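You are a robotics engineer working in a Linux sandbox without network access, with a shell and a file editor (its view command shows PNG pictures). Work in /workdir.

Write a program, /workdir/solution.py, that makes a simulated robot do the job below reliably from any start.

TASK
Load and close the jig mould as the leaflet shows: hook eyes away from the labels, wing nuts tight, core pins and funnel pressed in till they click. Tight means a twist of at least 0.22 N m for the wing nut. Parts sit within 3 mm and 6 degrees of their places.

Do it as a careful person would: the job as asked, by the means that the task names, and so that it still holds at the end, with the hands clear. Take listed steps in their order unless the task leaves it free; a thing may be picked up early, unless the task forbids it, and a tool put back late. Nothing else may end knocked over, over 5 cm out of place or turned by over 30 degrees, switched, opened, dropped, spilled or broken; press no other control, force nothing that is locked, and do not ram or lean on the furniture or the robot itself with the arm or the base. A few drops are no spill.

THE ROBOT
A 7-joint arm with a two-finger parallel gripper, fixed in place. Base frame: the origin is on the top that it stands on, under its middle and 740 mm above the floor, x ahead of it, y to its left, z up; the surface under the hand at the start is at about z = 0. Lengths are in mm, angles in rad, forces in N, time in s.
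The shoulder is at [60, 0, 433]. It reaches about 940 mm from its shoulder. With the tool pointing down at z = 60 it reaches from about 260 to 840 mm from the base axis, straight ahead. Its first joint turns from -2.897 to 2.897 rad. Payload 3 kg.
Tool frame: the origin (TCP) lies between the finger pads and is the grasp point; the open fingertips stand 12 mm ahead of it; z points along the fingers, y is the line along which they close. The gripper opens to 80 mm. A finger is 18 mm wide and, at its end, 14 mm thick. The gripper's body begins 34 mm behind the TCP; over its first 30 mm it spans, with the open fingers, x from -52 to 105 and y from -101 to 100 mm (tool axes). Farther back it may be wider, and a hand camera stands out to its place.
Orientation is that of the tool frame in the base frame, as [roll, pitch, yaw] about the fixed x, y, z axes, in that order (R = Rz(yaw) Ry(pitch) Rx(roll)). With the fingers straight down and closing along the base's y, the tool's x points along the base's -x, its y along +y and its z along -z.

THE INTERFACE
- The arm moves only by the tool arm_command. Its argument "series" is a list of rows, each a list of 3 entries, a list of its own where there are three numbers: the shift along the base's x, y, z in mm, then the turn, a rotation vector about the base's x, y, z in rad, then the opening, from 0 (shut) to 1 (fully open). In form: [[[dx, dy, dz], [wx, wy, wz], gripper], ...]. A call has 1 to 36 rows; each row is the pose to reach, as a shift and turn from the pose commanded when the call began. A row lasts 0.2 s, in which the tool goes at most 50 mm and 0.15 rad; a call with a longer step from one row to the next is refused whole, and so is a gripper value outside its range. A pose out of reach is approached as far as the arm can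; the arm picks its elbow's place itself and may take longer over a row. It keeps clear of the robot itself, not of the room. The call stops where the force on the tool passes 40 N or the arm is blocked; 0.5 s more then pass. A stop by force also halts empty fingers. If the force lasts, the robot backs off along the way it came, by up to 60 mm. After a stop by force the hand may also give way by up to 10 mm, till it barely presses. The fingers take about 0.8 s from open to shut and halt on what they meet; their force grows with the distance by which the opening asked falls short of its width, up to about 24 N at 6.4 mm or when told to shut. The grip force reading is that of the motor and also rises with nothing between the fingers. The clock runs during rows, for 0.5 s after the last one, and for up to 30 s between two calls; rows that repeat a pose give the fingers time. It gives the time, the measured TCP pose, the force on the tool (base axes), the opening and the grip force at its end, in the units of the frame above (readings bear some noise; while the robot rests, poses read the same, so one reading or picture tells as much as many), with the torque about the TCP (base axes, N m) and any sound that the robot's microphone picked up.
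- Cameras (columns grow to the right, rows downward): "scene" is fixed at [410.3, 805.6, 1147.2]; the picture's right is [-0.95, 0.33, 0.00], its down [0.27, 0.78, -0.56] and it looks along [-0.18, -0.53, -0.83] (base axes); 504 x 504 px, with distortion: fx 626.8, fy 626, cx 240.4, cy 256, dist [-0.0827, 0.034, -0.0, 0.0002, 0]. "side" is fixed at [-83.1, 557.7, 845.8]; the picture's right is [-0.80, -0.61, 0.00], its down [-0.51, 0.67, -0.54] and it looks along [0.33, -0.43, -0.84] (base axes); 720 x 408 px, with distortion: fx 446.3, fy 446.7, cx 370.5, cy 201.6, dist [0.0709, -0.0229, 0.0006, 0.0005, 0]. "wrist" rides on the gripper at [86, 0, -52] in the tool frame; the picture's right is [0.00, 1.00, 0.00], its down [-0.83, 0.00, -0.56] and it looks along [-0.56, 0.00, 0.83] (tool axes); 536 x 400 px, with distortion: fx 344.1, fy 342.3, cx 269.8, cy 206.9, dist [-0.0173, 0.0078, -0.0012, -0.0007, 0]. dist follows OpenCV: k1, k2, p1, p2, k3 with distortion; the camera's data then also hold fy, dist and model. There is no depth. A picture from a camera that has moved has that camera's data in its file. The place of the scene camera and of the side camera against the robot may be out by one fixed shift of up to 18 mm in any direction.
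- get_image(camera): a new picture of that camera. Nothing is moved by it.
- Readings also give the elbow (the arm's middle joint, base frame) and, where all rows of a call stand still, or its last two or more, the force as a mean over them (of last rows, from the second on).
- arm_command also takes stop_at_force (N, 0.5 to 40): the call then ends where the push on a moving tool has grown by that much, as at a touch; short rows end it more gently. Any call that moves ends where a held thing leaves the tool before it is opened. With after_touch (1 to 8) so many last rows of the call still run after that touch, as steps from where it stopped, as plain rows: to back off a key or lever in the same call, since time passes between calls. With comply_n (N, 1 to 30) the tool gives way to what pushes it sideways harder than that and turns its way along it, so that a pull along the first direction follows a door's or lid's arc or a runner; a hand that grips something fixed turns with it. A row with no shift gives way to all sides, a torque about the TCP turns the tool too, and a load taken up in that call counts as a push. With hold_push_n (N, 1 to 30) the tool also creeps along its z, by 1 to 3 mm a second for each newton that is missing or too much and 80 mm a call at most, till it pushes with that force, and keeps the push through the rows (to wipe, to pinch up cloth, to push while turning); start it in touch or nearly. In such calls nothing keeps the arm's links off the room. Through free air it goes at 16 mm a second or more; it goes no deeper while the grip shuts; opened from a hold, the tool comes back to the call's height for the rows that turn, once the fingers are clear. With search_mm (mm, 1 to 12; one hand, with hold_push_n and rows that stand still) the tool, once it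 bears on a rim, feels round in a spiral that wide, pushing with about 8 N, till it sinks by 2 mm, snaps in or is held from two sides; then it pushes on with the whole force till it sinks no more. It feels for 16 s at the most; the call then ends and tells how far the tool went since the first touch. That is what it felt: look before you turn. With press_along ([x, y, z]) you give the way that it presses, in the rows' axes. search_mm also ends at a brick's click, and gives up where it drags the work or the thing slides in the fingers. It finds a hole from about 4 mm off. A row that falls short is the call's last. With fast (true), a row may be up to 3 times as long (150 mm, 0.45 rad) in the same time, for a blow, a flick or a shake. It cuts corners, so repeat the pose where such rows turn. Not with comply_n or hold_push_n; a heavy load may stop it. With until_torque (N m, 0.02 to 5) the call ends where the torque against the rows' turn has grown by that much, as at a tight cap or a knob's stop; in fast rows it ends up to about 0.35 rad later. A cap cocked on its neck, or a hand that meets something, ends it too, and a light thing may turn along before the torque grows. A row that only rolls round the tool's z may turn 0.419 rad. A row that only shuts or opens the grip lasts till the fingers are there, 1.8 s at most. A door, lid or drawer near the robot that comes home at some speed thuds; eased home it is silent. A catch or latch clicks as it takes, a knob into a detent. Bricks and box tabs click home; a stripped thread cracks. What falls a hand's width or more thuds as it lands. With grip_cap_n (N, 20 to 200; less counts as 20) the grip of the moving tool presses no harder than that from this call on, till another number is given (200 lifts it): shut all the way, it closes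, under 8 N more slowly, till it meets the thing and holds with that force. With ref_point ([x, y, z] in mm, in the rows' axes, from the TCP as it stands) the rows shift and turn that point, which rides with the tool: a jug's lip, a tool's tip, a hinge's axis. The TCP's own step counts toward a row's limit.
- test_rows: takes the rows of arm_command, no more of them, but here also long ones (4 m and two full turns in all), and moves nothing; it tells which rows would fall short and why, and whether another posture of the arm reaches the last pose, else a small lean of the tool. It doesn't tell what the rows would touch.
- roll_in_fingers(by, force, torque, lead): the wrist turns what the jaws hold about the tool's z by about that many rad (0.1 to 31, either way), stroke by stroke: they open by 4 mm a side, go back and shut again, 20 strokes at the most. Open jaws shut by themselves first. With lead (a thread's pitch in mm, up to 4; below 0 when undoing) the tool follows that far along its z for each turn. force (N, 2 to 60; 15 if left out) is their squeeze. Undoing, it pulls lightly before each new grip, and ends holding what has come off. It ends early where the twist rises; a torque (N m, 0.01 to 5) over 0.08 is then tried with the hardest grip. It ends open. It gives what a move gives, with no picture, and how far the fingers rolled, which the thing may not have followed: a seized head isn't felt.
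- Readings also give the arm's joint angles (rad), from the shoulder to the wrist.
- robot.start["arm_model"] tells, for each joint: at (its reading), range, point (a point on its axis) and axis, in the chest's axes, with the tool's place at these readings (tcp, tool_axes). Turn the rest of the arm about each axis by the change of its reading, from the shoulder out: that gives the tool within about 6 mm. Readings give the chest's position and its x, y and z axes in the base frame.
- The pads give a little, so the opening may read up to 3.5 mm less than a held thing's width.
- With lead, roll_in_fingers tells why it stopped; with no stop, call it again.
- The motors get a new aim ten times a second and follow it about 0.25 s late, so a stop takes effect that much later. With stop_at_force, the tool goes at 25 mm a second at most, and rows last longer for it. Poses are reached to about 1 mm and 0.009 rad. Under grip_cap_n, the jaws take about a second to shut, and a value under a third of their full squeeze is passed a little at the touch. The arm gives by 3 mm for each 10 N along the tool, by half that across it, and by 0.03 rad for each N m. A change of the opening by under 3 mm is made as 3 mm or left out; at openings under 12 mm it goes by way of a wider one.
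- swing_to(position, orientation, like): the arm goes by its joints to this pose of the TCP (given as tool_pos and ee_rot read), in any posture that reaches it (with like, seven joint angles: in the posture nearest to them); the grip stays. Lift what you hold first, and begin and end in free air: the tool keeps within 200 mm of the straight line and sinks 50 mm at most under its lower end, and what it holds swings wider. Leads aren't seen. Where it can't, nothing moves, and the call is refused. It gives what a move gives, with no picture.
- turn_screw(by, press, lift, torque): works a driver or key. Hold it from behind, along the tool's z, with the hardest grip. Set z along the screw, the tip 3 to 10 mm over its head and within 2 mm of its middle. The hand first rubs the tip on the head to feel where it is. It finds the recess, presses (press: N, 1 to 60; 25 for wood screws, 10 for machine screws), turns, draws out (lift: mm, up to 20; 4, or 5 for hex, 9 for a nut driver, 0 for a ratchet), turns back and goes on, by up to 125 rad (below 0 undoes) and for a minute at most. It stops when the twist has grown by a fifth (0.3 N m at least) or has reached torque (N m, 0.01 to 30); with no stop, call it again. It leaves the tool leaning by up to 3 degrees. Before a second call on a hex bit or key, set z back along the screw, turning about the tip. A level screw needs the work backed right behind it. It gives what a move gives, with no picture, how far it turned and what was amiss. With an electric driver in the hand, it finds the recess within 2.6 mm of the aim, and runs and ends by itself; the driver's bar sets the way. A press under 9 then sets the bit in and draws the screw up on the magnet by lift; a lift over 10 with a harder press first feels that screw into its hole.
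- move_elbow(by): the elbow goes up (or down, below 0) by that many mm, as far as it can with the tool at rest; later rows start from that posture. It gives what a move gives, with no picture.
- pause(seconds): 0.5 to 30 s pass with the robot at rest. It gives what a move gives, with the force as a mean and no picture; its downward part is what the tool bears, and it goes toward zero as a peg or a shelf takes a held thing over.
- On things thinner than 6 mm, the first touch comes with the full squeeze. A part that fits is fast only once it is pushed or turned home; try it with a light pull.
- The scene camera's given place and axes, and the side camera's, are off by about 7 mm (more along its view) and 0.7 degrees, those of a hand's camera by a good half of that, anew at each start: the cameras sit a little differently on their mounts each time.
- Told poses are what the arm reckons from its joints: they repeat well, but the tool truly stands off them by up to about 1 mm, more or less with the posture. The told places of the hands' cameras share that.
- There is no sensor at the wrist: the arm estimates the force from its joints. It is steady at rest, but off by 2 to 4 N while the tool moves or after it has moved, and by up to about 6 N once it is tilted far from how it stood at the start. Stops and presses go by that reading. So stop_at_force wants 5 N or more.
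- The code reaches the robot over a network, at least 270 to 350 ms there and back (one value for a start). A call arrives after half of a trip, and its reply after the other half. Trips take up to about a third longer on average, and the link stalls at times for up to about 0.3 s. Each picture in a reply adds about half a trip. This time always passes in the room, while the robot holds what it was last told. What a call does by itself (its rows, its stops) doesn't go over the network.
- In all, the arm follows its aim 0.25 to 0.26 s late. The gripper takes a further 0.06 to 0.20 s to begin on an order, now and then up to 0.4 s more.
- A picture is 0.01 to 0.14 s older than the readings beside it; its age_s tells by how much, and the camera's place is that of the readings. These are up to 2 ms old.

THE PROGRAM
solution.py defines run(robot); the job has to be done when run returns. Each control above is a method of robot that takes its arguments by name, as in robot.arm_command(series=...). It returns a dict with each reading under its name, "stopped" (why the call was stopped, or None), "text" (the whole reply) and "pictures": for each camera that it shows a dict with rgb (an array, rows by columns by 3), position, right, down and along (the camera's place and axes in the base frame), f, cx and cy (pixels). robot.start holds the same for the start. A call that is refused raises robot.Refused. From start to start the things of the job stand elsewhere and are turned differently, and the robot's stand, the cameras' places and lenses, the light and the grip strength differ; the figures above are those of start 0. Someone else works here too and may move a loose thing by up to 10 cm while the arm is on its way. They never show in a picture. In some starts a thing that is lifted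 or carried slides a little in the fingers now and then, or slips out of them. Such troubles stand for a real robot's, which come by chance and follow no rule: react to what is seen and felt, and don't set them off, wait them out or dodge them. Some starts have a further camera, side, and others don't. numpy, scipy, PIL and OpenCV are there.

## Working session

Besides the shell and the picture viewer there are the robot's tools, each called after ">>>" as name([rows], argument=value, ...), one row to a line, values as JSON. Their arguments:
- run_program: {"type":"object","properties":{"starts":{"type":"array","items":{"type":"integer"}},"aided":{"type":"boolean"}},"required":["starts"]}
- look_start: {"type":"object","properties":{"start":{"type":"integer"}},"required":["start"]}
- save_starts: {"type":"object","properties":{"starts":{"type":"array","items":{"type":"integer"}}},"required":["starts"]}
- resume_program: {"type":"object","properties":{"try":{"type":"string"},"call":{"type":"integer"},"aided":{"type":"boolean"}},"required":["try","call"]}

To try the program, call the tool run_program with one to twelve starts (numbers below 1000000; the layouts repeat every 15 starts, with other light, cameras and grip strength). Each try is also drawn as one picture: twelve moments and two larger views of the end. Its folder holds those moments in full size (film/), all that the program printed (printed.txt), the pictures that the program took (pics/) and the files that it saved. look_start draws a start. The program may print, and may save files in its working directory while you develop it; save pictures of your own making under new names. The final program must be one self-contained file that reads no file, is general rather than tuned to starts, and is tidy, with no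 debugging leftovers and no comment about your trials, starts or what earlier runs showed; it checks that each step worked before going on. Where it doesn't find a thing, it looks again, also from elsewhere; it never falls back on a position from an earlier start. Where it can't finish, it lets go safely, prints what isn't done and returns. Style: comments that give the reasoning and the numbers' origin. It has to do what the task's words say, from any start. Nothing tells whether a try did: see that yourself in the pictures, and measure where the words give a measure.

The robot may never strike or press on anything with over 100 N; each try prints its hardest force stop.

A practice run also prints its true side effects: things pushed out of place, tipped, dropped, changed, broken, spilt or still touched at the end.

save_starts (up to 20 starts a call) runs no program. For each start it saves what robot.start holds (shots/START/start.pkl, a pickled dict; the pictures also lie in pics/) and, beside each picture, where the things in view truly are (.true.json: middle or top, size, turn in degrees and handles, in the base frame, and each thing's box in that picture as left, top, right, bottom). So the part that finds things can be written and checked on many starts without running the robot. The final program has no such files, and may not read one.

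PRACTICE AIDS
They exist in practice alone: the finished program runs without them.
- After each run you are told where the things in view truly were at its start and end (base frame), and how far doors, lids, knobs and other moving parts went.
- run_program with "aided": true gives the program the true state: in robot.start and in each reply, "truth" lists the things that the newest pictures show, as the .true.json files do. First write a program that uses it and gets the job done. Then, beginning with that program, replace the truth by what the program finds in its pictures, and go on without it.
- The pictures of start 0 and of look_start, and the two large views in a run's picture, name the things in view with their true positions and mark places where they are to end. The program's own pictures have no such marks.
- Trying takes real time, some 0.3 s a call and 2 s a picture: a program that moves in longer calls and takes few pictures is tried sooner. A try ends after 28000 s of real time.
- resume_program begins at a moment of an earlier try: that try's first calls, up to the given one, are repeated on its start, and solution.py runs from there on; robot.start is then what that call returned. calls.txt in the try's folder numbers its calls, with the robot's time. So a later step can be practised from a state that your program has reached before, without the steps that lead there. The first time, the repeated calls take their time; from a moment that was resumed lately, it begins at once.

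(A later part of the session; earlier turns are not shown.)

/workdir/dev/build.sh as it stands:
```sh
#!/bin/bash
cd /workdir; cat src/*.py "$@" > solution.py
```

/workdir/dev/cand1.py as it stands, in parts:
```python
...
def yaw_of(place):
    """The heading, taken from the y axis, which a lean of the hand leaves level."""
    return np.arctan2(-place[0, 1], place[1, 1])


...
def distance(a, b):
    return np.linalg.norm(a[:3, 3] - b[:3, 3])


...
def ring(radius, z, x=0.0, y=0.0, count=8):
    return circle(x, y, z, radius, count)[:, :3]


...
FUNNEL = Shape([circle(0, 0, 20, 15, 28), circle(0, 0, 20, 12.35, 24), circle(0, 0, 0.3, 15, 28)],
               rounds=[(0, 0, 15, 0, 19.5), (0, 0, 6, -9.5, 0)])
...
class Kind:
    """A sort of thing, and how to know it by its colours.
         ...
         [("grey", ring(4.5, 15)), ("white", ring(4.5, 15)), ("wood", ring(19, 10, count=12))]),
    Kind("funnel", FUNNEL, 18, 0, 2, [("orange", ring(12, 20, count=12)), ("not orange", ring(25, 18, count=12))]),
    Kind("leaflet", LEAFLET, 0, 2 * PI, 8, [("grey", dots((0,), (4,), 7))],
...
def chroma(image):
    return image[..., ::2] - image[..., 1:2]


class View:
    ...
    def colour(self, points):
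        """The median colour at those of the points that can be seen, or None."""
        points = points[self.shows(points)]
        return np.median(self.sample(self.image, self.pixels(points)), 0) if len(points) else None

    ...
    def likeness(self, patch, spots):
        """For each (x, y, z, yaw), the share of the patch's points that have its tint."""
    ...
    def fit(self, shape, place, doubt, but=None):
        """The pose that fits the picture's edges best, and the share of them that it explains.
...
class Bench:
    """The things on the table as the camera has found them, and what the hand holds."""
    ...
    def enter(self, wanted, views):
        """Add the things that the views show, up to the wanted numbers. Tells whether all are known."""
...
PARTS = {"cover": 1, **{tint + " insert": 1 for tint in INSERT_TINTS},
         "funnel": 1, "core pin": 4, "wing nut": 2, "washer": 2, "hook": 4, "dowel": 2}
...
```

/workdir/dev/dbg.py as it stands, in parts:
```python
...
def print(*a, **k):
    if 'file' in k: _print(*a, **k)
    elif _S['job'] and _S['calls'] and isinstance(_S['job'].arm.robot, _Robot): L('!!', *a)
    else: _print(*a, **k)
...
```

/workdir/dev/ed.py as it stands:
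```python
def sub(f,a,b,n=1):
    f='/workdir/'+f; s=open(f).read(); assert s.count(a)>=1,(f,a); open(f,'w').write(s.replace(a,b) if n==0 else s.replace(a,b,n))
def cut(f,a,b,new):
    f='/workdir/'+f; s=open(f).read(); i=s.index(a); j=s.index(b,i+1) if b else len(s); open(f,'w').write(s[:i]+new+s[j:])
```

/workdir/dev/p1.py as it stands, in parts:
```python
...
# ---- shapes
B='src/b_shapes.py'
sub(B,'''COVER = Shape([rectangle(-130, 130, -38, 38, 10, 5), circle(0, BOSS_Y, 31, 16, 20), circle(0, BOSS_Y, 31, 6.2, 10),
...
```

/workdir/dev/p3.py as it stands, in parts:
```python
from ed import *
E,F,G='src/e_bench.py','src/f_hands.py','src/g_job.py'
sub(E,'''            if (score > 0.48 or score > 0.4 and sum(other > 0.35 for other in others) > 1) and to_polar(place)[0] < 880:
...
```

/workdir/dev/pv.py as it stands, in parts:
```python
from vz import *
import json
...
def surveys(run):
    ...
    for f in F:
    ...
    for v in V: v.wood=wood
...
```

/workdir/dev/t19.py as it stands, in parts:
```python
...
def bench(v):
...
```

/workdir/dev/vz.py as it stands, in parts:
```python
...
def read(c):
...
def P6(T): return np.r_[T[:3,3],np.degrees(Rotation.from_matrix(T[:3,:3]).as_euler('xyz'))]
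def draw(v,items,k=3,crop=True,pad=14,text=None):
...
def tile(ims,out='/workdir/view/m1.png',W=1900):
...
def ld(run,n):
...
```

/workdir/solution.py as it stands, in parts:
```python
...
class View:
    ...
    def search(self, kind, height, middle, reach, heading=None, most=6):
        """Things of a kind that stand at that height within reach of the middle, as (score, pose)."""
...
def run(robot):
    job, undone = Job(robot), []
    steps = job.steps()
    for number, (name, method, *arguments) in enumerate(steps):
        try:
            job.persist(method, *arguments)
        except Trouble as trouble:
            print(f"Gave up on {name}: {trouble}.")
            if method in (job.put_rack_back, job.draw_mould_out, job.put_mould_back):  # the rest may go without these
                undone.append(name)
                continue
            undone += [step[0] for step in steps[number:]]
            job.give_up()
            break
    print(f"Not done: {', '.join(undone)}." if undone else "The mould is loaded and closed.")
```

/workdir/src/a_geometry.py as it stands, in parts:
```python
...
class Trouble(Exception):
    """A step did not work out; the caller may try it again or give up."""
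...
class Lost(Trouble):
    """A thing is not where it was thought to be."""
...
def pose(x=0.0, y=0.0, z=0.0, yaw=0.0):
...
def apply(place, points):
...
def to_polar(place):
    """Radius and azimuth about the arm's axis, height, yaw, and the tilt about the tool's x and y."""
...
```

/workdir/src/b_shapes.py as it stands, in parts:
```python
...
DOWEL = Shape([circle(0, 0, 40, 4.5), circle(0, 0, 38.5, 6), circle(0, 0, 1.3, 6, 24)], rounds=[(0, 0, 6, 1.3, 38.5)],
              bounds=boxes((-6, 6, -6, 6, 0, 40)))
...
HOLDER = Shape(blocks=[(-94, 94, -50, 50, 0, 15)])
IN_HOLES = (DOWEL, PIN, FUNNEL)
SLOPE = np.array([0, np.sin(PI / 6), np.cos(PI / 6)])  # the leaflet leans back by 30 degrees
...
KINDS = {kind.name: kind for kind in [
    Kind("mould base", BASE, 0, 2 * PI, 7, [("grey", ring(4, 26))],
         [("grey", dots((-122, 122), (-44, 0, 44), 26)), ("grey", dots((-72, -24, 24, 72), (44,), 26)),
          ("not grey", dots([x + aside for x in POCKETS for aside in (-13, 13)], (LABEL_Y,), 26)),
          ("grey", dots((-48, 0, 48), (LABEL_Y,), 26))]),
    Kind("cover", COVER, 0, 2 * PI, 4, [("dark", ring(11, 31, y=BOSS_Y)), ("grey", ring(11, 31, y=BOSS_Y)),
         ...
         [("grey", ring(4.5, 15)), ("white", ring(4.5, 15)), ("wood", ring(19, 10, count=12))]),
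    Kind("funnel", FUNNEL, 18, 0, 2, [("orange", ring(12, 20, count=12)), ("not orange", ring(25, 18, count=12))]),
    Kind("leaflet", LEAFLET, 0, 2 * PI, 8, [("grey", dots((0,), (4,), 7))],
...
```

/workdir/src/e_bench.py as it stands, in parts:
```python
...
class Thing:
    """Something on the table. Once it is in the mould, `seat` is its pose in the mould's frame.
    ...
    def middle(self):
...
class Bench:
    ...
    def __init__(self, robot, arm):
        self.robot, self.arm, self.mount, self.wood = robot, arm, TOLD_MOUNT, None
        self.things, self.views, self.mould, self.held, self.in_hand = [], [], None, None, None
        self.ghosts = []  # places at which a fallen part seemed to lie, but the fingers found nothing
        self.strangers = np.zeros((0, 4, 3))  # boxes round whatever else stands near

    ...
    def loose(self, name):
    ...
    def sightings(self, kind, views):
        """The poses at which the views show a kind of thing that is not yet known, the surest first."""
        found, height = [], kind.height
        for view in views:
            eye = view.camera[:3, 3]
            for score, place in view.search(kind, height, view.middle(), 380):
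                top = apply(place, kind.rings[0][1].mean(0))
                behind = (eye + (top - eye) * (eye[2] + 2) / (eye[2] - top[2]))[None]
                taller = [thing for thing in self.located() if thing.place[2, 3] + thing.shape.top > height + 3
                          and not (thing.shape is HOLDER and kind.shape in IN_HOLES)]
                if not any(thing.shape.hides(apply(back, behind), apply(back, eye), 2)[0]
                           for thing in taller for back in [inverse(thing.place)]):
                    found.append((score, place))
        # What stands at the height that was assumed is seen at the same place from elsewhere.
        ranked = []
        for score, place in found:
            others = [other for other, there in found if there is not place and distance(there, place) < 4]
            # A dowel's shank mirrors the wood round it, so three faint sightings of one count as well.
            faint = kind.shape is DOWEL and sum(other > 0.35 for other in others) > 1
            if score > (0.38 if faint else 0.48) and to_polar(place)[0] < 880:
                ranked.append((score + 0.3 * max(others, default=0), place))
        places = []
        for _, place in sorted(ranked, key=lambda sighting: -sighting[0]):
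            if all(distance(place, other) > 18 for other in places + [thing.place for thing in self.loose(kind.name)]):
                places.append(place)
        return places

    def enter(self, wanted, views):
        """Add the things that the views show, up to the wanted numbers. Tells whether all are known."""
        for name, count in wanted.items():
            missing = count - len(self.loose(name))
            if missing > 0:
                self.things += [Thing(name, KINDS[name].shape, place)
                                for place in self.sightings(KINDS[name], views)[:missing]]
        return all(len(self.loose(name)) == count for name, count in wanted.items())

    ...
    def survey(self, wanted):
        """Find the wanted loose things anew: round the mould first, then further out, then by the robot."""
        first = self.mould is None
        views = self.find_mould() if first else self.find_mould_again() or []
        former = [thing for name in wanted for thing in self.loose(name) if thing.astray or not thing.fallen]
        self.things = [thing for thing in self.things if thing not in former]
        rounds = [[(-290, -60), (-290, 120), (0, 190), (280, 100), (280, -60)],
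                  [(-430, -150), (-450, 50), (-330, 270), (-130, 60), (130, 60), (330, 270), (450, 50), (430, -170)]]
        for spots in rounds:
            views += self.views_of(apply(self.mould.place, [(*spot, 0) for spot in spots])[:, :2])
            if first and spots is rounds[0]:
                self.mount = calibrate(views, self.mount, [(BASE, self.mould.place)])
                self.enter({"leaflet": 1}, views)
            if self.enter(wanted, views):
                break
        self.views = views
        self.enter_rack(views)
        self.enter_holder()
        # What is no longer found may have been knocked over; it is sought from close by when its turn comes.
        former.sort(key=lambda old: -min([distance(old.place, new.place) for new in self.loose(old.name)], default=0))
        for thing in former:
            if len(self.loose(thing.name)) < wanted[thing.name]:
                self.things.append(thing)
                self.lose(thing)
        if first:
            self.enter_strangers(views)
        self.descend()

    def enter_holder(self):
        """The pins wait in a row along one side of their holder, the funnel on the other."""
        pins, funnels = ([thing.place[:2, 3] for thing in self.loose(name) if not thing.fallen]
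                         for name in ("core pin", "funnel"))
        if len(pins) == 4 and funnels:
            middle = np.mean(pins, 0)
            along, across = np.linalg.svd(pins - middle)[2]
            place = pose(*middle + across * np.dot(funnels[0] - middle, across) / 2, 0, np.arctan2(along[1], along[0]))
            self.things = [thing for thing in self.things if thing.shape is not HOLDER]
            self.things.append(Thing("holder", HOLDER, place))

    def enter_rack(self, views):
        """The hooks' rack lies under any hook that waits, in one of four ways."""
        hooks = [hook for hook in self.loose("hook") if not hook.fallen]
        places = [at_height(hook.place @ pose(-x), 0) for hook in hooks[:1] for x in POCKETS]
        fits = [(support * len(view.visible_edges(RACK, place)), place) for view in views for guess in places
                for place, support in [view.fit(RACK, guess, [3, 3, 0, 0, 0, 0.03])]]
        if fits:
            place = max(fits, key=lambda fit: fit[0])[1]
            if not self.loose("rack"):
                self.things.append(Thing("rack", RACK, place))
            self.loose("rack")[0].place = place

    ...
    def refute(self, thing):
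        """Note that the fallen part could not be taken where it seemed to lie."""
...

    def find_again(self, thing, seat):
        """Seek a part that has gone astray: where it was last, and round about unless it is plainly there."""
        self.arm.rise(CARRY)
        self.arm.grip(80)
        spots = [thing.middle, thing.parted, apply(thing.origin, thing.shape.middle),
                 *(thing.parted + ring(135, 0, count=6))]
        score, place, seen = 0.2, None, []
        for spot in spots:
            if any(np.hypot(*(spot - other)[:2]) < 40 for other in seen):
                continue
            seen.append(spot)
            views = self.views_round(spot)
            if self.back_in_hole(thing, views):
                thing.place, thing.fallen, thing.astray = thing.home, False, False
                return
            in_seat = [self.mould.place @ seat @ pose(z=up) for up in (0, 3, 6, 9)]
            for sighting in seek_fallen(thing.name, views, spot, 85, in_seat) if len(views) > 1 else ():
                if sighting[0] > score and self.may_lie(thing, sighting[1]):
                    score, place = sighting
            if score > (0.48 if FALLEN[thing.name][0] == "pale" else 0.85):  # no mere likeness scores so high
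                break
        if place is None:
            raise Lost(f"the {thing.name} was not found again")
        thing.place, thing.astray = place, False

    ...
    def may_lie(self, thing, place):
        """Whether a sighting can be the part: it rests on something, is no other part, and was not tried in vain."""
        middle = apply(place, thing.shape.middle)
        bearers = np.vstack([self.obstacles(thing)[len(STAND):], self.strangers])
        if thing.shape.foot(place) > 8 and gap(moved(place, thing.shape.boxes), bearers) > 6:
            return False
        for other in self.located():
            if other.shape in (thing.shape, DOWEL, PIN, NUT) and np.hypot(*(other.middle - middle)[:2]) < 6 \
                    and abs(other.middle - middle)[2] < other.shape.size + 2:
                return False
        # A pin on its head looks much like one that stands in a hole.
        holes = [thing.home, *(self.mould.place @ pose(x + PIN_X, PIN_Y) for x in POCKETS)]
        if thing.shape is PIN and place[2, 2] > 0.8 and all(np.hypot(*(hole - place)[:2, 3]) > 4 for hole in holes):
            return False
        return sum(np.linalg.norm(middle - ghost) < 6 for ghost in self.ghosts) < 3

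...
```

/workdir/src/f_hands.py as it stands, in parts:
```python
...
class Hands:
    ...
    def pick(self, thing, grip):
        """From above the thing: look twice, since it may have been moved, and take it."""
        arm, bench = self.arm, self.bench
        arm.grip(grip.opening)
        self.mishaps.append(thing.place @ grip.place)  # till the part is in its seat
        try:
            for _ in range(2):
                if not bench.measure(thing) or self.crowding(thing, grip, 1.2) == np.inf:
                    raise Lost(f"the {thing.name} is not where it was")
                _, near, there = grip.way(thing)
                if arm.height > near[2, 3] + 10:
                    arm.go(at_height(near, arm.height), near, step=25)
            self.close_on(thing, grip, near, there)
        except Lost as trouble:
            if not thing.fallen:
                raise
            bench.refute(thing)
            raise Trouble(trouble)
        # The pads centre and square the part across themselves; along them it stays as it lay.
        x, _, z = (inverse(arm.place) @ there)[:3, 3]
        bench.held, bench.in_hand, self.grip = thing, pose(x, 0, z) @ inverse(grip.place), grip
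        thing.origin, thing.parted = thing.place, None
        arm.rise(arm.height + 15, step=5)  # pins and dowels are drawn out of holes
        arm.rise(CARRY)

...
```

```bash
cd /workdir/dev; cat ed.py; cat > p5.py <<'E'
from ed import *
f='src/e_bench.py'
sub(f,'''self.ghosts = []  # places at which a fallen part seemed to lie, but the fingers found nothing''',
 '''self.ghosts = []  # places at which a part seemed to lie, but could not be taken''')
sub(f,'''        """The poses at which the views show a kind of thing that is not yet known, the surest first."""
        found, height = [], kind.height
        for view in views:
            eye = view.camera[:3, 3]
            for score, place in view.search(kind, height, view.middle(), 380):
''','''        """The poses at which the views show a kind of thing that is not yet known, the surest first.

        A dowel's shank mirrors the wood round it, so it is sought only in its holes, where a faint sighting will do.
        """
        found, height, faint = [], kind.height, kind.shape is DOWEL
        for view in views:
            eye = view.camera[:3, 3]
            areas = [(hole[:2, 3], 4) for hole in self.dowel_holes()] if faint else [(view.middle(), 380)]
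            for score, place in itertools.chain(*(view.search(kind, height, *area) for area in areas)):
''')
sub(f,'''            # A dowel's shank mirrors the wood round it, so three faint sightings of one count as well.
            faint = kind.shape is DOWEL and sum(other > 0.35 for other in others) > 1
            if score > (0.38 if faint else 0.48) and to_polar(place)[0] < 880:
''','''            if score > (0.3 if faint else 0.48) and to_polar(place)[0] < 880 and self.refutals(kind.shape, place) < 2:
''')
sub(f,'''        for name, count in wanted.items():
            missing = count''','''        for name, count in wanted.items():
            if name == "dowel":
                self.enter_holder()
            missing = count''')
sub(f,'''        self.enter_rack(views)
        self.enter_holder()
        # What is no longer found may have been knocked over; it is sought from close by when its turn comes.
''','''        self.enter_rack(views)
        # What is not in its place may have been knocked over; it is sought from close by when its turn comes.
        former += [Thing("dowel", DOWEL, hole) for hole in self.dowel_holes()]
''')
cut(f,'''    def enter_holder(self):''','''    def enter_rack(self, views):''','''    def enter_holder(self):
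        """The pins wait in a row along one side of their holder, the funnel and the dowels on the other."""
        for funnel in (thing.place[:2, 3] for thing in self.loose("funnel") if not thing.fallen):
            pins = np.array([pin.place[:2, 3] for pin in self.loose("core pin")
                             if not pin.fallen and np.hypot(*pin.place[:2, 3] - funnel) < 140])
            if len(pins) > 1:
                across = np.linalg.svd(pins - pins.mean(0))[2][1]
                x, y = across * np.sign(across @ (funnel - pins[0]))
                place = pose(*funnel, 0, np.arctan2(-x, y)) @ pose(-HOLDER_FUNNEL_X, -HOLDER_Y)
                self.things = [thing for thing in self.things if thing.shape is not HOLDER]
                self.things.append(Thing("holder", HOLDER, place))

    def dowel_holes(self):
        return [holder.place @ pose(x, HOLDER_Y, KINDS["dowel"].height) for holder in self.loose("holder")
                for x in HOLDER_DOWELS_X]

''')
sub(f,'''    def find_again(self, thing, seat):''','''    def refutals(self, shape, place):
        return sum(np.linalg.norm(apply(place, shape.middle) - ghost) < 6 for ghost in self.ghosts)

    def find_again(self, thing, seat):''')
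sub(f,'''        return sum(np.linalg.norm(middle - ghost) < 6 for ghost in self.ghosts) < 3''','''        return self.refutals(thing.shape, place) < 3''')
f='src/b_shapes.py'
sub(f,'''IN_HOLES = (''','''HOLDER_Y, HOLDER_FUNNEL_X, HOLDER_DOWELS_X = 27.6, 48.0, (-72.0, -24.0)  # its row of holes opposite that of the pins
IN_HOLES = (''')
f='src/f_hands.py'
sub(f,'''        except Lost as trouble:
            if not thing.fallen:
                raise
            bench.refute(thing)
            raise Trouble(trouble)
''','''        except Trouble as trouble:
            if thing.fallen:
                bench.refute(thing)
                raise Trouble(trouble)
            if not isinstance(trouble, Lost):  # the hand has met something unknown, and is not to go on doing so
                bench.ghosts.append(thing.middle)
            raise Lost(trouble)
''')
E
python3 p5.py; cd ..; dev/build.sh; sed -n '/def enter_holder/,/def enter_rack/p' solution.py; awk 'length>120' solution.py; sed -n 1,45p src/a_geometry.py
```

```text
def sub(f,a,b,n=1):
    f='/workdir/'+f; s=open(f).read(); assert s.count(a)>=1,(f,a); open(f,'w').write(s.replace(a,b) if n==0 else s.replace(a,b,n))
def cut(f,a,b,new):
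    f='/workdir/'+f; s=open(f).read(); i=s.index(a); j=s.index(b,i+1) if b else len(s); open(f,'w').write(s[:i]+new+s[j:])
    def enter_holder(self):
        """The pins wait in a row along one side of their holder, the funnel and the dowels on the other."""
        for funnel in (thing.place[:2, 3] for thing in self.loose("funnel") if not thing.fallen):
            pins = np.array([pin.place[:2, 3] for pin in self.loose("core pin")
                             if not pin.fallen and np.hypot(*pin.place[:2, 3] - funnel) < 140])
            if len(pins) > 1:
                across = np.linalg.svd(pins - pins.mean(0))[2][1]
                x, y = across * np.sign(across @ (funnel - pins[0]))
                place = pose(*funnel, 0, np.arctan2(-x, y)) @ pose(-HOLDER_FUNNEL_X, -HOLDER_Y)
                self.things = [thing for thing in self.things if thing.shape is not HOLDER]
                self.things.append(Thing("holder", HOLDER, place))

    def dowel_holes(self):
        return [holder.place @ pose(x, HOLDER_Y, KINDS["dowel"].height) for holder in self.loose("holder")
                for x in HOLDER_DOWELS_X]

    def enter_rack(self, views):
"""Load and close the jig mould.

The leaflet's order is kept: inserts, hooks, dowels, cover, washers, wing nuts, core pins, funnel.

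Everything is measured with the wrist camera, by fitting the edges of the parts' shapes to its
pictures. A part is measured from close by before it is gripped, then again in the fingers together
with the mould, and a third time in its place after it was let go. Lengths are in mm, angles in rad,
forces in N. A pose is a 4 x 4 matrix in the robot's base frame unless its name says otherwise.
"""
import contextlib
import itertools

import cv2
import numpy as np
from scipy.ndimage import map_coordinates
from scipy.spatial.transform import Rotation

PI = np.pi
inverse = np.linalg.inv


class Trouble(Exception):
    """A step did not work out; the caller may try it again or give up."""


class NoWay(Trouble):
    """The arm cannot get to a pose."""


class FellShort(NoWay):
    """The arm's reach has ended on its way."""


class Lost(Trouble):
    """A thing is not where it was thought to be."""


# ----------------------------------------------------------------------------------------------
# Poses and boxes
# ----------------------------------------------------------------------------------------------

DOWN = np.diag([-1.0, 1.0, -1.0, 1.0])  # the tool with its fingers down and its camera towards -x
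AXIS = np.array([60.0, 0.0])  # where the arm's first joint stands
```

```bash
cd /workdir/dev; cat > t55.py <<'E'
from pv import *
from multiprocessing import Pool
def one(run):
    V=surveys(run)[0][:10]; b=Bench(None,None); b.enter({'mould base':1,'leaflet':1},V)
    ok=b.enter({k:PARTS[k] for k in ('funnel','core pin','dowel')},V)
    return run,len(V),ok,[(t.name,*P6(t.place)[[0,1,5]].round().tolist()) for t in b.things if t.name in('dowel','holder')],[h[:2,3].round().tolist() for h in b.dowel_holes()]
if __name__=='__main__':
    with Pool(2) as p:
        for o in p.imap(one,['052_start202','052_start200','052_start203','052_start207']): print(o,flush=True)
E
time python3 t55.py
```

```text
('052_start202', 10, False, [], [])
('052_start200', 10, True, [('holder', 393.0, -208.0, -119.0), ('dowel', 452.0, -160.0, 0.0), ('dowel', 428.0, -202.0, -0.0)], [[452.0, -159.0], [428.0, -201.0]])
('052_start203', 10, True, [('holder', 382.0, -238.0, -117.0), ('dowel', 418.0, -230.0, -0.0), ('dowel', 440.0, -188.0, -0.0)], [[440.0, -187.0], [418.0, -230.0]])
('052_start207', 10, True, [('holder', 420.0, -222.0, -99.0), ('dowel', 452.0, -204.0, 0.0), ('dowel', 460.0, -157.0, -0.0)], [[459.0, -156.0], [451.0, -203.0]])
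real	0m35.761s
user	1m7.262s
sys	0m0.953s
```

```bash
cd /workdir/dev; sed -i "s/\[0\]\[:10\]/[0]/; s/\['052_start202','052_start200','052_start203','052_start207'\]/['052_start202']/" t55.py; time python3 t55.py; cd ..; cp solution.py dev/cand2.py
```

```text
('052_start202', 18, False, [], [])
real	0m25.816s
user	0m28.479s
sys	0m0.610s
```

```bash
cd /workdir/dev; cat > t56.py <<'E'
from pv import *
V=surveys('052_start202')[0]; b=Bench(None,None); print(b.enter({'mould base':1,'leaflet':1},V))
print(b.enter({k:PARTS[k] for k in ('funnel','core pin','dowel')},V))
print([(t.name,*P6(t.place)[[0,1,5]].round().tolist()) for t in b.things])
for n,v in enumerate(V):
    for k in ('funnel','core pin'):
        print(n,v.middle().round(),k,[(round(float(s),2),*p[:2,3].round().astype(int).tolist()) for s,p in v.search(KINDS[k],18,v.middle(),380)])
E
time python3 t56.py
```

```text
True
False
[('mould base', 246.0, -335.0, -90.0), ('leaflet', 511.0, -284.0, -94.0), ('core pin', 327.0, -600.0, -0.0), ('core pin', 379.0, -680.0, 0.0), ('core pin', 353.0, -640.0, 0.0), ('core pin', 405.0, -721.0, 0.0)]
0 [  61. -319.] funnel []
0 [  61. -319.] core pin [(0.3, 198, -383), (0.15, 198, -456), (0.15, 197, -456), (0.14, 197, -437), (0.08, 211, -456), (0.08, 211, -456)]
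1 [ 241. -260.] funnel []
1 [ 241. -260.] core pin [(0.21, 201, -213), (0.19, 503, -228), (0.17, 201, -455), (0.17, 499, -238), (0.17, 504, -224), (0.16, 494, -348)]
2 [ 361. -111.] funnel []
2 [ 361. -111.] core pin [(0.38, 527, -87), (0.34, 292, -209), (0.33, 292, -209), (0.31, 292, -210), (0.23, 279, -210), (0.16, 288, -210)]
3 [368.  79.] funnel []
3 [368.  79.] core pin [(0.35, 408, 360), (0.32, 292, -206), (0.31, 522, -78), (0.3, 293, -206), (0.25, 280, -208), (0.18, 293, -218)]
4 [265. 243.] funnel []
4 [265. 243.] core pin [(0.38, 291, 195), (0.31, 291, 181), (0.23, 514, 316), (0.23, 508, 307), (0.22, 508, 307), (0.19, 518, 312)]
5 [372. -43.] funnel []
5 [372. -43.] core pin [(0.43, 527, -85), (0.41, 522, -84), (0.29, 293, -209), (0.29, 293, -208), (0.18, 291, -215), (0.18, 291, -215)]
6 [ 356. -101.] funnel []
6 [ 356. -101.] core pin [(0.32, 527, -87), (0.32, 292, -210), (0.26, 203, -210), (0.23, 279, -211), (0.2, 292, -214), (0.2, 292, -214)]
7 [ 433. -332.] funnel []
7 [ 433. -332.] core pin [(0.74, 353, -640), (0.72, 327, -599), (0.34, 499, -484), (0.31, 499, -485), (0.28, 498, -471), (0.26, 502, -416)]
8 [ 345. -613.] funnel [(0.46, 440, -671), (0.44, 439, -670), (0.26, 442, -669), (0.24, 434, -672), (0.23, 438, -674), (0.23, 435, -657)]
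8 [ 345. -613.] core pin [(0.77, 379, -680), (0.76, 405, -720), (0.74, 353, -640), (0.73, 327, -599), (0.33, 487, -491), (0.28, 202, -458)]
9 [ 185. -609.] funnel [(0.45, 442, -672), (0.35, 442, -672), (0.35, 439, -670), (0.22, 435, -672), (0.2, 428, -666), (0.19, 428, -665)]
9 [ 185. -609.] core pin [(0.76, 327, -600), (0.71, 353, -640), (0.69, 379, -680), (0.6, 379, -680), (0.29, 200, -460), (0.22, 348, -637)]
10 [  75. -760.] funnel []
10 [  75. -760.] core pin [(0.64, 328, -600), (0.46, 46, -1105), (0.38, 166, -1103), (0.34, 71, -1104), (0.33, 60, -1105), (0.22, 158, -1104)]
11 [ 294. -783.] funnel [(0.45, 439, -670), (0.25, 436, -673), (0.24, 442, -668), (0.23, 440, -674), (0.21, 431, -661), (0.2, 431, -666)]
11 [ 294. -783.] core pin [(0.77, 327, -600), (0.77, 405, -721), (0.75, 380, -680), (0.72, 353, -640), (0.46, 184, -1082), (0.41, 257, -1085)]
12 [ 305. -462.] funnel []
12 [ 305. -462.] core pin [(0.81, 327, -600), (0.78, 353, -640), (0.33, 489, -490), (0.29, 496, -491), (0.24, 510, -216), (0.2, 491, -482)]
13 [ 515. -662.] funnel [(0.44, 439, -671), (0.28, 440, -672), (0.25, 435, -671), (0.21, 437, -664), (0.21, 445, -664), (0.13, 433, -664)]
13 [ 515. -662.] core pin [(0.79, 379, -680), (0.78, 327, -599), (0.76, 405, -720), (0.74, 353, -640), (0.35, 493, -489), (0.27, 498, -491)]
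14 [ 304. -201.] funnel []
14 [ 304. -201.] core pin [(0.31, 202, -212), (0.22, 202, -454), (0.21, 507, -289), (0.2, 211, -212), (0.2, 502, -299), (0.12, 506, -294)]
15 [514.  -5.] funnel []
15 [514.  -5.] core pin [(0.41, 431, -195), (0.32, 295, -208), (0.31, 427, -194), (0.3, 372, -205), (0.24, 294, -208), (0.22, 435, -217)]
16 [341. 140.] funnel []
16 [341. 140.] core pin [(0.41, 304, 167), (0.37, 526, -81), (0.32, 292, -206), (0.26, 520, -77), (0.25, 264, -207), (0.2, 291, -218)]
17 [168. 292.] funnel []
17 [168. 292.] core pin [(0.25, 502, 310), (0.25, 502, 310), (0.22, 501, 320), (0.2, 503, 332), (0.19, 503, 355), (0.19, 503, 334)]
real	0m32.123s
user	0m38.423s
sys	0m0.559s
```

```bash
cd /workdir/dev; cat > t57.py <<'E'
from pv import *
V=surveys('052_start202')[0]; k=KINDS['funnel']; ims=[]
for n in (8,9,11,13):
    v=V[n]; s,p=v.search(k,18,np.array([439,-670]),10)[0]
    print(n,round(s,2),[round(float(v.likeness((t,pts-k.pivot),np.array([[*p[:3,3],0]]))[0]),2) for t,pts in k.rings],v.fit(FUNNEL,p,[1,1,0,0,0,0])[1], chroma(v.colour(apply(p,ring(13,20))))-v.wood)
    ims+= [draw(v,[(FUNNEL,p)],k=5,pad=30,text=str(n))]
tile(ims)
E
time python3 t57.py
cat > t58.py <<'E'
from vz import *
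import re
from multiprocessing import Pool
def one(run):
    log=open(f'/workdir/runs/{run}/log.txt').read()
    n=int(re.search(r'survey (\d+) views',log)[1]); last=ld(run,n+1); V=[]
    for k in range(1,n+1):
        v=ld(run,k); v.wood=last.wood; v.camera=v.tool@last.c['mount']; v.things=[]; V.append(v)
    out={}
    for t in last.th:
        if t.name not in PARTS: continue
        k=KINDS[t.name]; c=apply(t.place,k.pivot)
        S=sorted([max([s for s,p in v.search(k,k.height,t.place[:2,3],4*k.step,heading=yaw_of(t.place),most=2) if distance(p,t.place)<4],default=0) for v in V])[::-1]
        if t.name not in out or S[0]<out[t.name][0]: out[t.name]=S[:2]
    return run+' '+' '.join(f'{k[:6]} {a:.2f}/{b:.2f}' for k,(a,b) in out.items())
if __name__=='__main__':
    runs=[os.path.basename(r) for r in sorted(glob.glob('/workdir/runs/04[7-9]*')+glob.glob('/workdir/runs/050*'))[::-1] if os.path.exists(r+'/v001.pkl')]
    with Pool(2) as p:
        for o in p.imap(one,runs): print(o,flush=True)
E
time timeout 300 python3 t58.py
```

```text
8 0.46 [0.61, 0.9] 0.6052998900413513 [ 0.36 -0.24]
9 0.41 [0.52, 0.8] 0.5661513209342957 [ 0.33 -0.21]
11 0.45 [0.68, 0.89] 0.5718281865119934 [ 0.44 -0.28]
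13 0.44 [0.65, 0.88] 0.622498095035553 [ 0.37 -0.29]
050_start164 cover 0.93/0.83 red in 0.85/0.82 blue i 0.91/0.86 yellow 0.77/0.75 green  0.84/0.84 core p 0.78/0.78 wing n 0.58/0.57 washer 0.80/0.79 hook 0.83/0.81 dowel 0.60/0.54 funnel 0.60/0.49
050_start162 cover 0.94/0.93 red in 0.88/0.86 blue i 0.89/0.89 yellow 0.81/0.79 green  0.88/0.87 funnel 0.56/0.53 core p 0.78/0.77 wing n 0.73/0.66 washer 0.82/0.77 hook 0.82/0.81 dowel 0.61/0.54
050_start161 cover 0.96/0.93 red in 0.84/0.80 blue i 0.90/0.89 yellow 0.77/0.75 green  0.86/0.85 funnel 0.57/0.53 core p 0.82/0.80 wing n 0.53/0.00 washer 0.80/0.76 hook 0.81/0.80 dowel 0.58/0.58
050_start155 cover 0.94/0.94 red in 0.85/0.83 blue i 0.89/0.87 yellow 0.82/0.78 green  0.85/0.85 funnel 0.52/0.51 core p 0.77/0.76 wing n 0.56/0.52 washer 0.83/0.82 hook 0.84/0.82 dowel 0.59/0.56
050_start154 cover 0.92/0.92 red in 0.91/0.89 blue i 0.93/0.93 yellow 0.83/0.83 green  0.87/0.86 funnel 0.63/0.60 core p 0.81/0.77 wing n 0.65/0.61 washer 0.79/0.78 hook 0.87/0.86 dowel 0.60/0.60
050_start152 cover 0.96/0.93 red in 0.86/0.85 blue i 0.90/0.84 yellow 0.81/0.77 green  0.90/0.86 funnel 0.57/0.47 core p 0.78/0.76 wing n 0.52/0.52 washer 0.77/0.70 hook 0.87/0.85 dowel 0.60/0.50
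050_start150 cover 0.95/0.94 red in 0.90/0.88 blue i 0.91/0.89 yellow 0.77/0.76 green  0.85/0.85 funnel 0.54/0.52 core p 0.81/0.79 wing n 0.66/0.60 washer 0.81/0.76 hook 0.83/0.83 dowel 0.58/0.56
049_start145 cover 0.94/0.92 red in 0.79/0.78 blue i 0.87/0.86 yellow 0.79/0.78 green  0.78/0.78 core p 0.79/0.79 wing n 0.53/0.53 washer 0.77/0.72 hook 0.71/0.68 dowel 0.56/0.54 funnel 0.54/0.45
049_start143 cover 0.91/0.90 red in 0.88/0.88 blue i 0.89/0.89 yellow 0.76/0.75 green  0.87/0.85 funnel 0.55/0.52 core p 0.82/0.78 wing n 0.65/0.59 washer 0.80/0.79 hook 0.76/0.76 dowel 0.58/0.55
049_start142 cover 0.95/0.85 red in 0.86/0.79 blue i 0.90/0.90 yellow 0.84/0.82 green  0.86/0.84 core p 0.80/0.79 wing n 0.78/0.76 washer 0.81/0.79 hook 0.89/0.87 dowel 0.59/0.53 funnel 0.57/0.53
049_start141 cover 0.94/0.82 red in 0.87/0.83 blue i 0.87/0.87 yellow 0.81/0.81 green  0.87/0.85 core p 0.78/0.77 wing n 0.74/0.72 washer 0.81/0.80 hook 0.86/0.86 dowel 0.57/0.54 funnel 0.49/0.46
049_start140 cover 0.94/0.93 red in 0.84/0.84 blue i 0.89/0.89 yellow 0.86/0.79 green  0.84/0.84 funnel 0.61/0.59 core p 0.78/0.76 wing n 0.63/0.56 washer 0.84/0.80 hook 0.86/0.86 dowel 0.59/0.56
049_start139 cover 0.95/0.91 red in 0.88/0.88 blue i 0.91/0.91 yellow 0.81/0.80 green  0.84/0.84 funnel 0.55/0.54 core p 0.78/0.78 wing n 0.65/0.58 washer 0.72/0.71 hook 0.81/0.79 dowel 0.62/0.55
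049_start137 cover 0.92/0.92 red in 0.83/0.80 blue i 0.85/0.84 yellow 0.78/0.75 green  0.82/0.78 core p 0.78/0.78 wing n 0.54/0.48 washer 0.78/0.76 hook 0.73/0.71 dowel 0.52/0.48 funnel 0.54/0.42
049_start135 cover 0.95/0.93 red in 0.88/0.85 blue i 0.90/0.87 yellow 0.75/0.75 green  0.85/0.84 funnel 0.52/0.48 core p 0.81/0.81 wing n 0.60/0.57 washer 0.81/0.76 hook 0.84/0.84 dowel 0.61/0.58
048_start128 cover 0.90/0.89 red in 0.89/0.89 blue i 0.91/0.91 yellow 0.81/0.79 green  0.86/0.85 funnel 0.71/0.62 core p 0.81/0.79 wing n 0.76/0.73 washer 0.84/0.81 hook 0.82/0.81 dowel 0.59/0.59
048_start127 cover 0.95/0.83 red in 0.85/0.80 blue i 0.91/0.91 yellow 0.85/0.83 green  0.87/0.85 core p 0.80/0.79 wing n 0.70/0.70 washer 0.78/0.77 hook 0.85/0.84 dowel 0.55/0.52 funnel 0.49/0.45
048_start126 cover 0.93/0.85 red in 0.83/0.82 blue i 0.87/0.85 yellow 0.81/0.80 green  0.84/0.83 core p 0.78/0.78 wing n 0.73/0.73 washer 0.78/0.78 hook 0.87/0.87 dowel 0.57/0.52 funnel 0.51/0.42
048_start125 cover 0.94/0.93 red in 0.83/0.81 blue i 0.88/0.88 yellow 0.87/0.78 green  0.87/0.85 funnel 0.56/0.53 core p 0.81/0.79 wing n 0.55/0.52 washer 0.82/0.81 hook 0.84/0.83 dowel 0.62/0.61
048_start124 cover 0.92/0.92 red in 0.91/0.90 blue i 0.92/0.92 yellow 0.81/0.80 green  0.87/0.86 funnel 0.59/0.57 core p 0.82/0.77 wing n 0.66/0.63 washer 0.82/0.78 hook 0.87/0.84 dowel 0.62/0.59
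048_start122 cover 0.94/0.91 red in 0.84/0.83 blue i 0.84/0.83 yellow 0.79/0.76 green  0.87/0.82 core p 0.79/0.76 wing n 0.55/0.53 washer 0.79/0.77 hook 0.76/0.75 dowel 0.54/0.51 funnel 0.69/0.46
047_start114 cover 0.95/0.95 red in 0.89/0.87 blue i 0.92/0.92 yellow 0.83/0.81 green  0.87/0.83 funnel 0.73/0.61 core p 0.81/0.80 wing n 0.67/0.67 washer 0.86/0.77 hook 0.85/0.84 dowel 0.57/0.55
047_start112 cover 0.94/0.83 red in 0.79/0.79 blue i 0.91/0.89 yellow 0.82/0.82 green  0.87/0.83 funnel 0.53/0.51 core p 0.82/0.77 wing n 0.72/0.68 washer 0.84/0.82 hook 0.86/0.84 dowel 0.50/0.34
047_start111 cover 0.93/0.82 red in 0.85/0.80 blue i 0.88/0.87 yellow 0.81/0.79 green  0.86/0.85 core p 0.79/0.78 wing n 0.74/0.74 washer 0.80/0.79 hook 0.85/0.84 dowel 0.57/0.57 funnel 0.58/0.46
047_start109 cover 0.91/0.90 red in 0.83/0.82 blue i 0.89/0.87 yellow 0.77/0.75 green  0.81/0.78 funnel 0.56/0.49 core p 0.76/0.75 washer 0.72/0.62 hook 0.68/0.66 dowel 0.51/0.50 wing n 0.52/0.49
047_start107 cover 0.93/0.92 red in 0.85/0.84 blue i 0.88/0.82 yellow 0.81/0.76 green  0.90/0.85 funnel 0.56/0.43 core p 0.76/0.75 wing n 0.60/0.53 washer 0.82/0.79 hook 0.84/0.84 dowel 0.56/0.53
047_start106 cover 0.96/0.96 red in 0.83/0.79 blue i 0.93/0.93 yellow 0.90/0.83 green  0.88/0.87 funnel 0.63/0.60 core p 0.80/0.78 wing n 0.74/0.69 washer 0.87/0.86 hook 0.86/0.86 dowel 0.64/0.64
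real	0m5.987s
user	0m5.419s
sys	0m0.618s

real	2m5.895s
user	3m48.396s
sys	0m12.614s
```

View /workdir/view/m1.png

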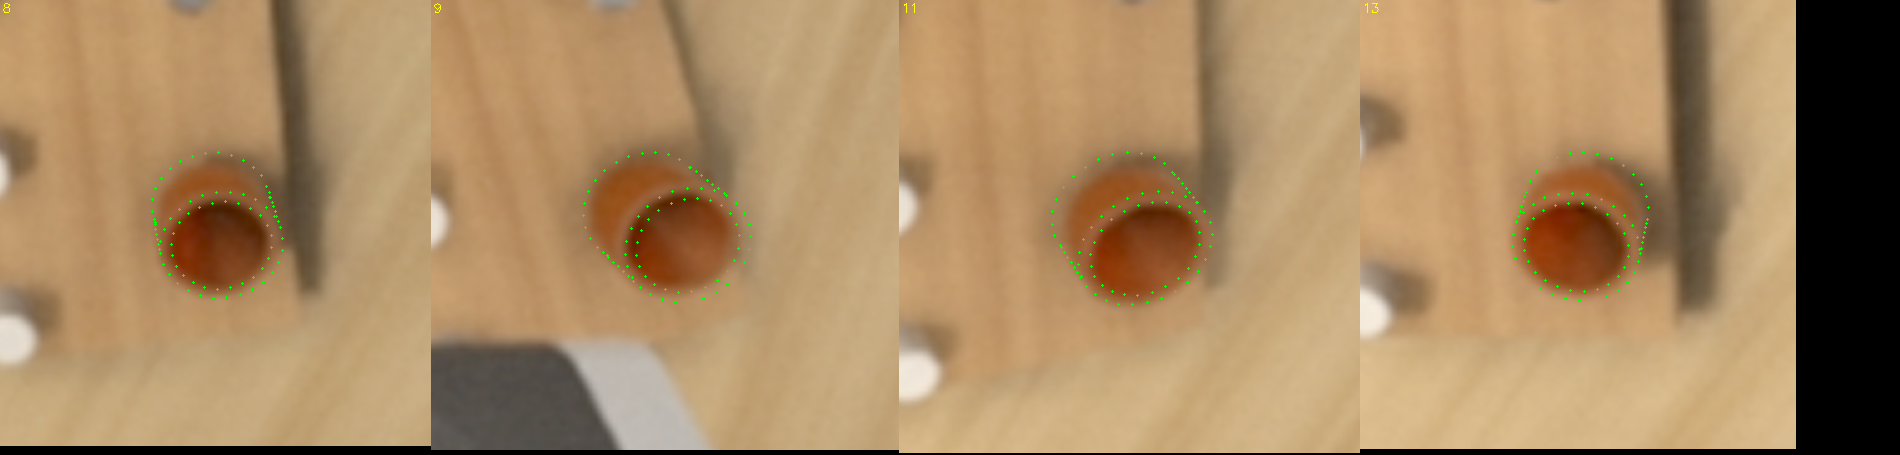

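```bash
cd /workdir/dev; cat > t59.py <<'E'
from vz import *
import re
from multiprocessing import Pool
F2=Kind("funnel", FUNNEL, 18, 0, 2, [("orange", ring(7, 20, count=12)), ("not orange", ring(25, 18, count=12))])
def one(run):
    log=open(f'/workdir/runs/{run}/log.txt').read()
    n=int(re.search(r'survey (\d+) views',log)[1]); last=ld(run,n+1); V=[]
    for k in range(1,n+1):
        v=ld(run,k); v.wood=last.wood; v.camera=v.tool@last.c['mount']; v.things=[]; V.append(v)
    out=[]
    for k in (F2,KINDS['wing nut']):
        T=[t.place for t in last.th if t.name==k.name]
        R=[(s,p) for v in V for s,p in v.search(k,k.height,v.middle(),380)]
        tr=[sorted([s for s,p in R if distance(p,t)<4])[::-1][:3] for t in T]
        b=Bench(None,None); b.things=[t for t in last.th if t.name in list(PARTS)[:list(PARTS).index(k.name)]+['mould base','leaflet']]
        fl=[(s,p,sorted([o for o,q in R if q is not p and distance(p,q)<4])[::-1][:2]) for s,p in R if all(distance(p,t)>18 for t in T) and to_polar(p)[0]<880]
        fl=sorted(fl,key=lambda f:-f[0]-.3*sum(f[2]))[:2]
        out.append(f"{k.name[:4]} {[np.round(t,2).tolist() for t in tr]} false {[(round(float(s),2),np.round(o,2).tolist(),p[:2,3].round().tolist()) for s,p,o in fl]}")
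    return run+'\n  '+'\n  '.join(out)
if __name__=='__main__':
    runs=[os.path.basename(r) for r in sorted(glob.glob('/workdir/runs/04[89]*')+glob.glob('/workdir/runs/050*'))[::-1] if os.path.exists(r+'/v001.pkl')]
    with Pool(2) as p:
        for o in p.imap(one,runs): print(o,flush=True)
E
time timeout 400 python3 t59.py
```

```text
050_start164
  funn [[0.62, 0.61, 0.52]] false [(0.22, [0.22], [632.0, 313.0]), (0.22, [0.22], [633.0, 311.0])]
  wing [[0.67, 0.6, 0.58], [0.6, 0.58, 0.52]] false [(0.36, [0.34, 0.34], [656.0, 333.0]), (0.34, [0.36, 0.34], [657.0, 332.0])]
050_start162
  funn [[0.59, 0.59, 0.58]] false [(0.25, [0.27, 0.22], [223.0, 323.0]), (0.22, [0.25, 0.21], [225.0, 322.0])]
  wing [[0.73, 0.69, 0.61], [0.74, 0.58, 0.55]] false [(0.37, [0.37, 0.34], [197.0, 613.0]), (0.37, [0.37, 0.34], [197.0, 612.0])]
050_start161
  funn [[0.56, 0.54, 0.54]] false [(0.34, [0.28, 0.25], [83.0, 308.0]), (0.28, [0.34, 0.25], [83.0, 308.0])]
  wing [[0.59, 0.53, 0.48], [0.51]] false [(0.4, [0.39, 0.39], [194.0, 614.0]), (0.39, [0.4, 0.39], [194.0, 615.0])]
050_start155
  funn [[0.58, 0.54, 0.46]] false [(0.31, [0.29, 0.22], [138.0, 260.0]), (0.29, [0.31, 0.22], [138.0, 260.0])]
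  wing [[0.61, 0.6, 0.55], [0.52]] false [(0.37, [0.35, 0.34], [197.0, 614.0]), (0.35, [0.37, 0.34], [197.0, 613.0])]
050_start154
  funn [[0.66, 0.64, 0.64]] false [(0.36, [0.34, 0.34], [138.0, 260.0]), (0.34, [0.36, 0.34], [137.0, 260.0])]
  wing [[0.65, 0.63, 0.62], [0.74, 0.69, 0.6]] false [(0.37, [0.37, 0.34], [293.0, -297.0]), (0.37, [0.37, 0.34], [293.0, -298.0])]
050_start152
  funn [[0.63, 0.58, 0.55]] false [(0.26, [0.25, 0.24], [336.0, 121.0]), (0.25, [0.26, 0.24], [335.0, 122.0])]
  wing [[0.69, 0.56, 0.53], [0.57, 0.53]] false [(0.43, [0.4, 0.39], [646.0, 366.0]), (0.4, [0.43, 0.39], [645.0, 366.0])]
050_start150
  funn [[0.57, 0.54, 0.41]] false [(0.24, [0.22, 0.17], [181.0, 313.0]), (0.22, [0.24, 0.17], [179.0, 316.0])]
  wing [[0.7, 0.66, 0.62], [0.67, 0.62, 0.56]] false [(0.38, [0.38, 0.37], [196.0, 612.0]), (0.38, [0.38, 0.37], [195.0, 612.0])]
049_start145
  funn [[0.67, 0.49, 0.45]] false [(0.25, [0.23, 0.23], [175.0, 281.0]), (0.23, [0.25, 0.23], [173.0, 282.0])]
  wing [[0.54, 0.54, 0.53], [0.61, 0.46, 0.45]] false [(0.36, [0.34, 0.34], [308.0, -291.0]), (0.34, [0.36, 0.34], [309.0, -291.0])]
049_start143
  funn [[0.68, 0.62, 0.55]] false [(0.32, [], [200.0, 350.0]), (0.29, [], [226.0, 572.0])]
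  wing [[0.64, 0.61, 0.57], [0.72, 0.65, 0.63]] false [(0.41, [0.35, 0.34], [384.0, 614.0]), (0.39, [0.38, 0.33], [380.0, 658.0])]
049_start142
  funn [[0.6, 0.58, 0.56]] false [(0.26, [0.23, 0.23], [225.0, 171.0]), (0.23, [0.26, 0.23], [226.0, 169.0])]
  wing [[0.8, 0.79, 0.78], [0.78, 0.75, 0.74]] false [(0.39, [0.38, 0.35], [220.0, 168.0]), (0.38, [0.39, 0.35], [223.0, 169.0])]
049_start141
  funn [[0.53, 0.5, 0.48]] false [(0.27, [0.25, 0.23], [227.0, 169.0]), (0.25, [0.27, 0.23], [227.0, 169.0])]
  wing [[0.75, 0.73, 0.72], [0.75, 0.73, 0.71]] false [(0.43, [0.31, 0.27], [303.0, 170.0]), (0.39, [0.34, 0.33], [529.0, -129.0])]
049_start140
  funn [[0.65, 0.64, 0.56]] false [(0.27, [0.27, 0.26], [137.0, 260.0]), (0.27, [0.27, 0.26], [137.0, 260.0])]
  wing [[0.62, 0.57, 0.55], [0.64, 0.51]] false [(0.39, [0.37, 0.34], [196.0, 617.0]), (0.37, [0.39, 0.34], [196.0, 617.0])]
049_start139
  funn [[0.7, 0.67, 0.64]] false [(0.32, [0.31, 0.31], [138.0, 260.0]), (0.31, [0.32, 0.31], [138.0, 260.0])]
  wing [[0.65, 0.59, 0.48], [0.72, 0.54, 0.53]] false [(0.35, [0.34, 0.29], [379.0, 660.0]), (0.35, [0.32, 0.3], [384.0, 615.0])]
049_start137
  funn [[0.62, 0.46, 0.44]] false [(0.25, [0.17, 0.14], [628.0, 318.0]), (0.25, [0.25], [633.0, 314.0])]
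  wing [[0.57, 0.56, 0.54], [0.54, 0.49, 0.45]] false [(0.36, [0.36, 0.34], [661.0, 332.0]), (0.36, [0.36, 0.34], [661.0, 332.0])]
049_start135
  funn [[0.56, 0.54, 0.52]] false [(0.22, [0.24, 0.2], [180.0, 315.0]), (0.25, [0.25], [174.0, 317.0])]
  wing [[0.64, 0.58, 0.58], [0.61, 0.61, 0.57]] false [(0.37, [0.34, 0.31], [195.0, 614.0]), (0.34, [0.37, 0.31], [196.0, 614.0])]
048_start128
  funn [[0.78, 0.77, 0.74]] false [(0.3, [0.27], [152.0, 318.0]), (0.29, [0.28], [134.0, 359.0])]
  wing [[0.76, 0.72, 0.7], [0.77, 0.74, 0.73]] false [(0.43, [0.38, 0.35], [385.0, 615.0]), (0.42, [0.38, 0.31], [314.0, -291.0])]
048_start127
  funn [[0.58, 0.55, 0.53]] false [(0.21, [0.21, 0.18], [228.0, 167.0]), (0.21, [0.21, 0.18], [226.0, 168.0])]
  wing [[0.79, 0.78, 0.76], [0.71, 0.7, 0.69]] false [(0.4, [0.37, 0.34], [195.0, 213.0]), (0.37, [0.4, 0.34], [195.0, 213.0])]
048_start126
  funn [[0.55, 0.53, 0.48]] false [(0.22, [0.22, 0.19], [229.0, 170.0]), (0.22, [0.22, 0.19], [229.0, 170.0])]
  wing [[0.77, 0.77, 0.71], [0.74, 0.73, 0.71]] false [(0.39, [0.38, 0.36], [345.0, -676.0]), (0.38, [0.39, 0.36], [342.0, -677.0])]
048_start125
  funn [[0.59, 0.58, 0.56]] false [(0.29, [0.25], [136.0, 259.0]), (0.25, [0.29], [137.0, 258.0])]
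  wing [[0.61, 0.6, 0.52], [0.57, 0.52, 0.44]] false [(0.42, [0.39, 0.22], [505.0, 306.0]), (0.39, [0.42, 0.22], [504.0, 305.0])]
048_start124
  funn [[0.68, 0.66, 0.59]] false [(0.29, [0.32, 0.3], [142.0, 252.0]), (0.34, [0.33], [137.0, 259.0])]
  wing [[0.67, 0.63, 0.61], [0.73, 0.54]] false [(0.43, [0.42, 0.4], [195.0, 613.0]), (0.42, [0.43, 0.4], [194.0, 613.0])]
048_start122
  funn [[0.74, 0.72, 0.54]] false [(0.21, [0.19, 0.14], [322.0, 206.0]), (0.25, [0.18], [330.0, 132.0])]
  wing [[0.59, 0.58, 0.57], [0.55, 0.53, 0.52]] false [(0.41, [0.36, 0.35], [661.0, 333.0]), (0.36, [0.41, 0.35], [662.0, 333.0])]
real	3m45.437s
user	7m20.502s
sys	0m1.129s
```

```bash
cd /workdir/dev; cat > p6.py <<'E'
from ed import *
f='src/e_bench.py'
sub(f,'''        found, height, faint = [], kind.height, kind.shape is DOWEL
        for view in views:
            eye = view.camera[:3, 3]
            areas = [(hole[:2, 3], 4) for hole in self.dowel_holes()] if faint else [(view.middle(), 380)]
''','''        found, height, holes = [], kind.height, [(hole[:2, 3], 4) for hole in self.dowel_holes()]
        least = {DOWEL: 0.3, FUNNEL: 0.41}.get(kind.shape, 0.48)  # between the scores of the parts and of likenesses
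        for view in views:
            eye, areas = view.camera[:3, 3], holes if kind.shape is DOWEL else [(view.middle(), 380)]
''')
sub(f,'''score > (0.3 if faint else 0.48) and''','''score > least and''')
sub('src/b_shapes.py','''("orange", ring(12, 20, count=12))''','''("orange", ring(7, 20, count=12))''')
E
python3 p6.py; cd ..; dev/build.sh; awk 'length>120' solution.py; cd dev; sed -i "s/\['052_start202'\]/['052_start202','052_start208']/" t55.py; time python3 t55.py; python3 t57.py; grep -n "KINDS\[.*funnel\|rings\[0\]" ../solution.py
```

```text
('052_start202', 18, True, [('holder', 391.0, -646.0, -57.0), ('dowel', 373.0, -570.0, -0.0), ('dowel', 399.0, -611.0, 0.0)], [[375.0, -571.0], [401.0, -611.0]])
('052_start208', 18, True, [('holder', 181.0, -382.0, -155.0), ('dowel', 214.0, -396.0, -0.0), ('dowel', 258.0, -377.0, 0.0)], [[258.0, -377.0], [214.0, -397.0]])
8 0.5 [0.78, 0.9] 0.6052998900413513 [ 0.36 -0.24]
9 0.46 [0.71, 0.8] 0.5661863684654236 [ 0.33 -0.21]
11 0.48 [0.68, 0.89] 0.5718281865119934 [ 0.44 -0.28]
13 0.46 [0.61, 0.88] 0.6465580463409424 [ 0.37 -0.29]
340:        self.rings, self.patches, self.pivot = list(rings), list(patches), rings[0][1].mean(0) * (1, 1, 0)
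538:        pixels = self.pixels(spots[:, :3] + (0, 0, kind.rings[0][1][0, 2]))
1300:                top = apply(place, kind.rings[0][1].mean(0))
real	0m29.629s
user	0m54.766s
sys	0m0.832s
```

```bash
cd /workdir; cp solution.py dev/cand2.py; python3 -c "import ast;ast.parse(open('solution.py').read())"; grep -c "development only" solution.py
```

```text
0
```

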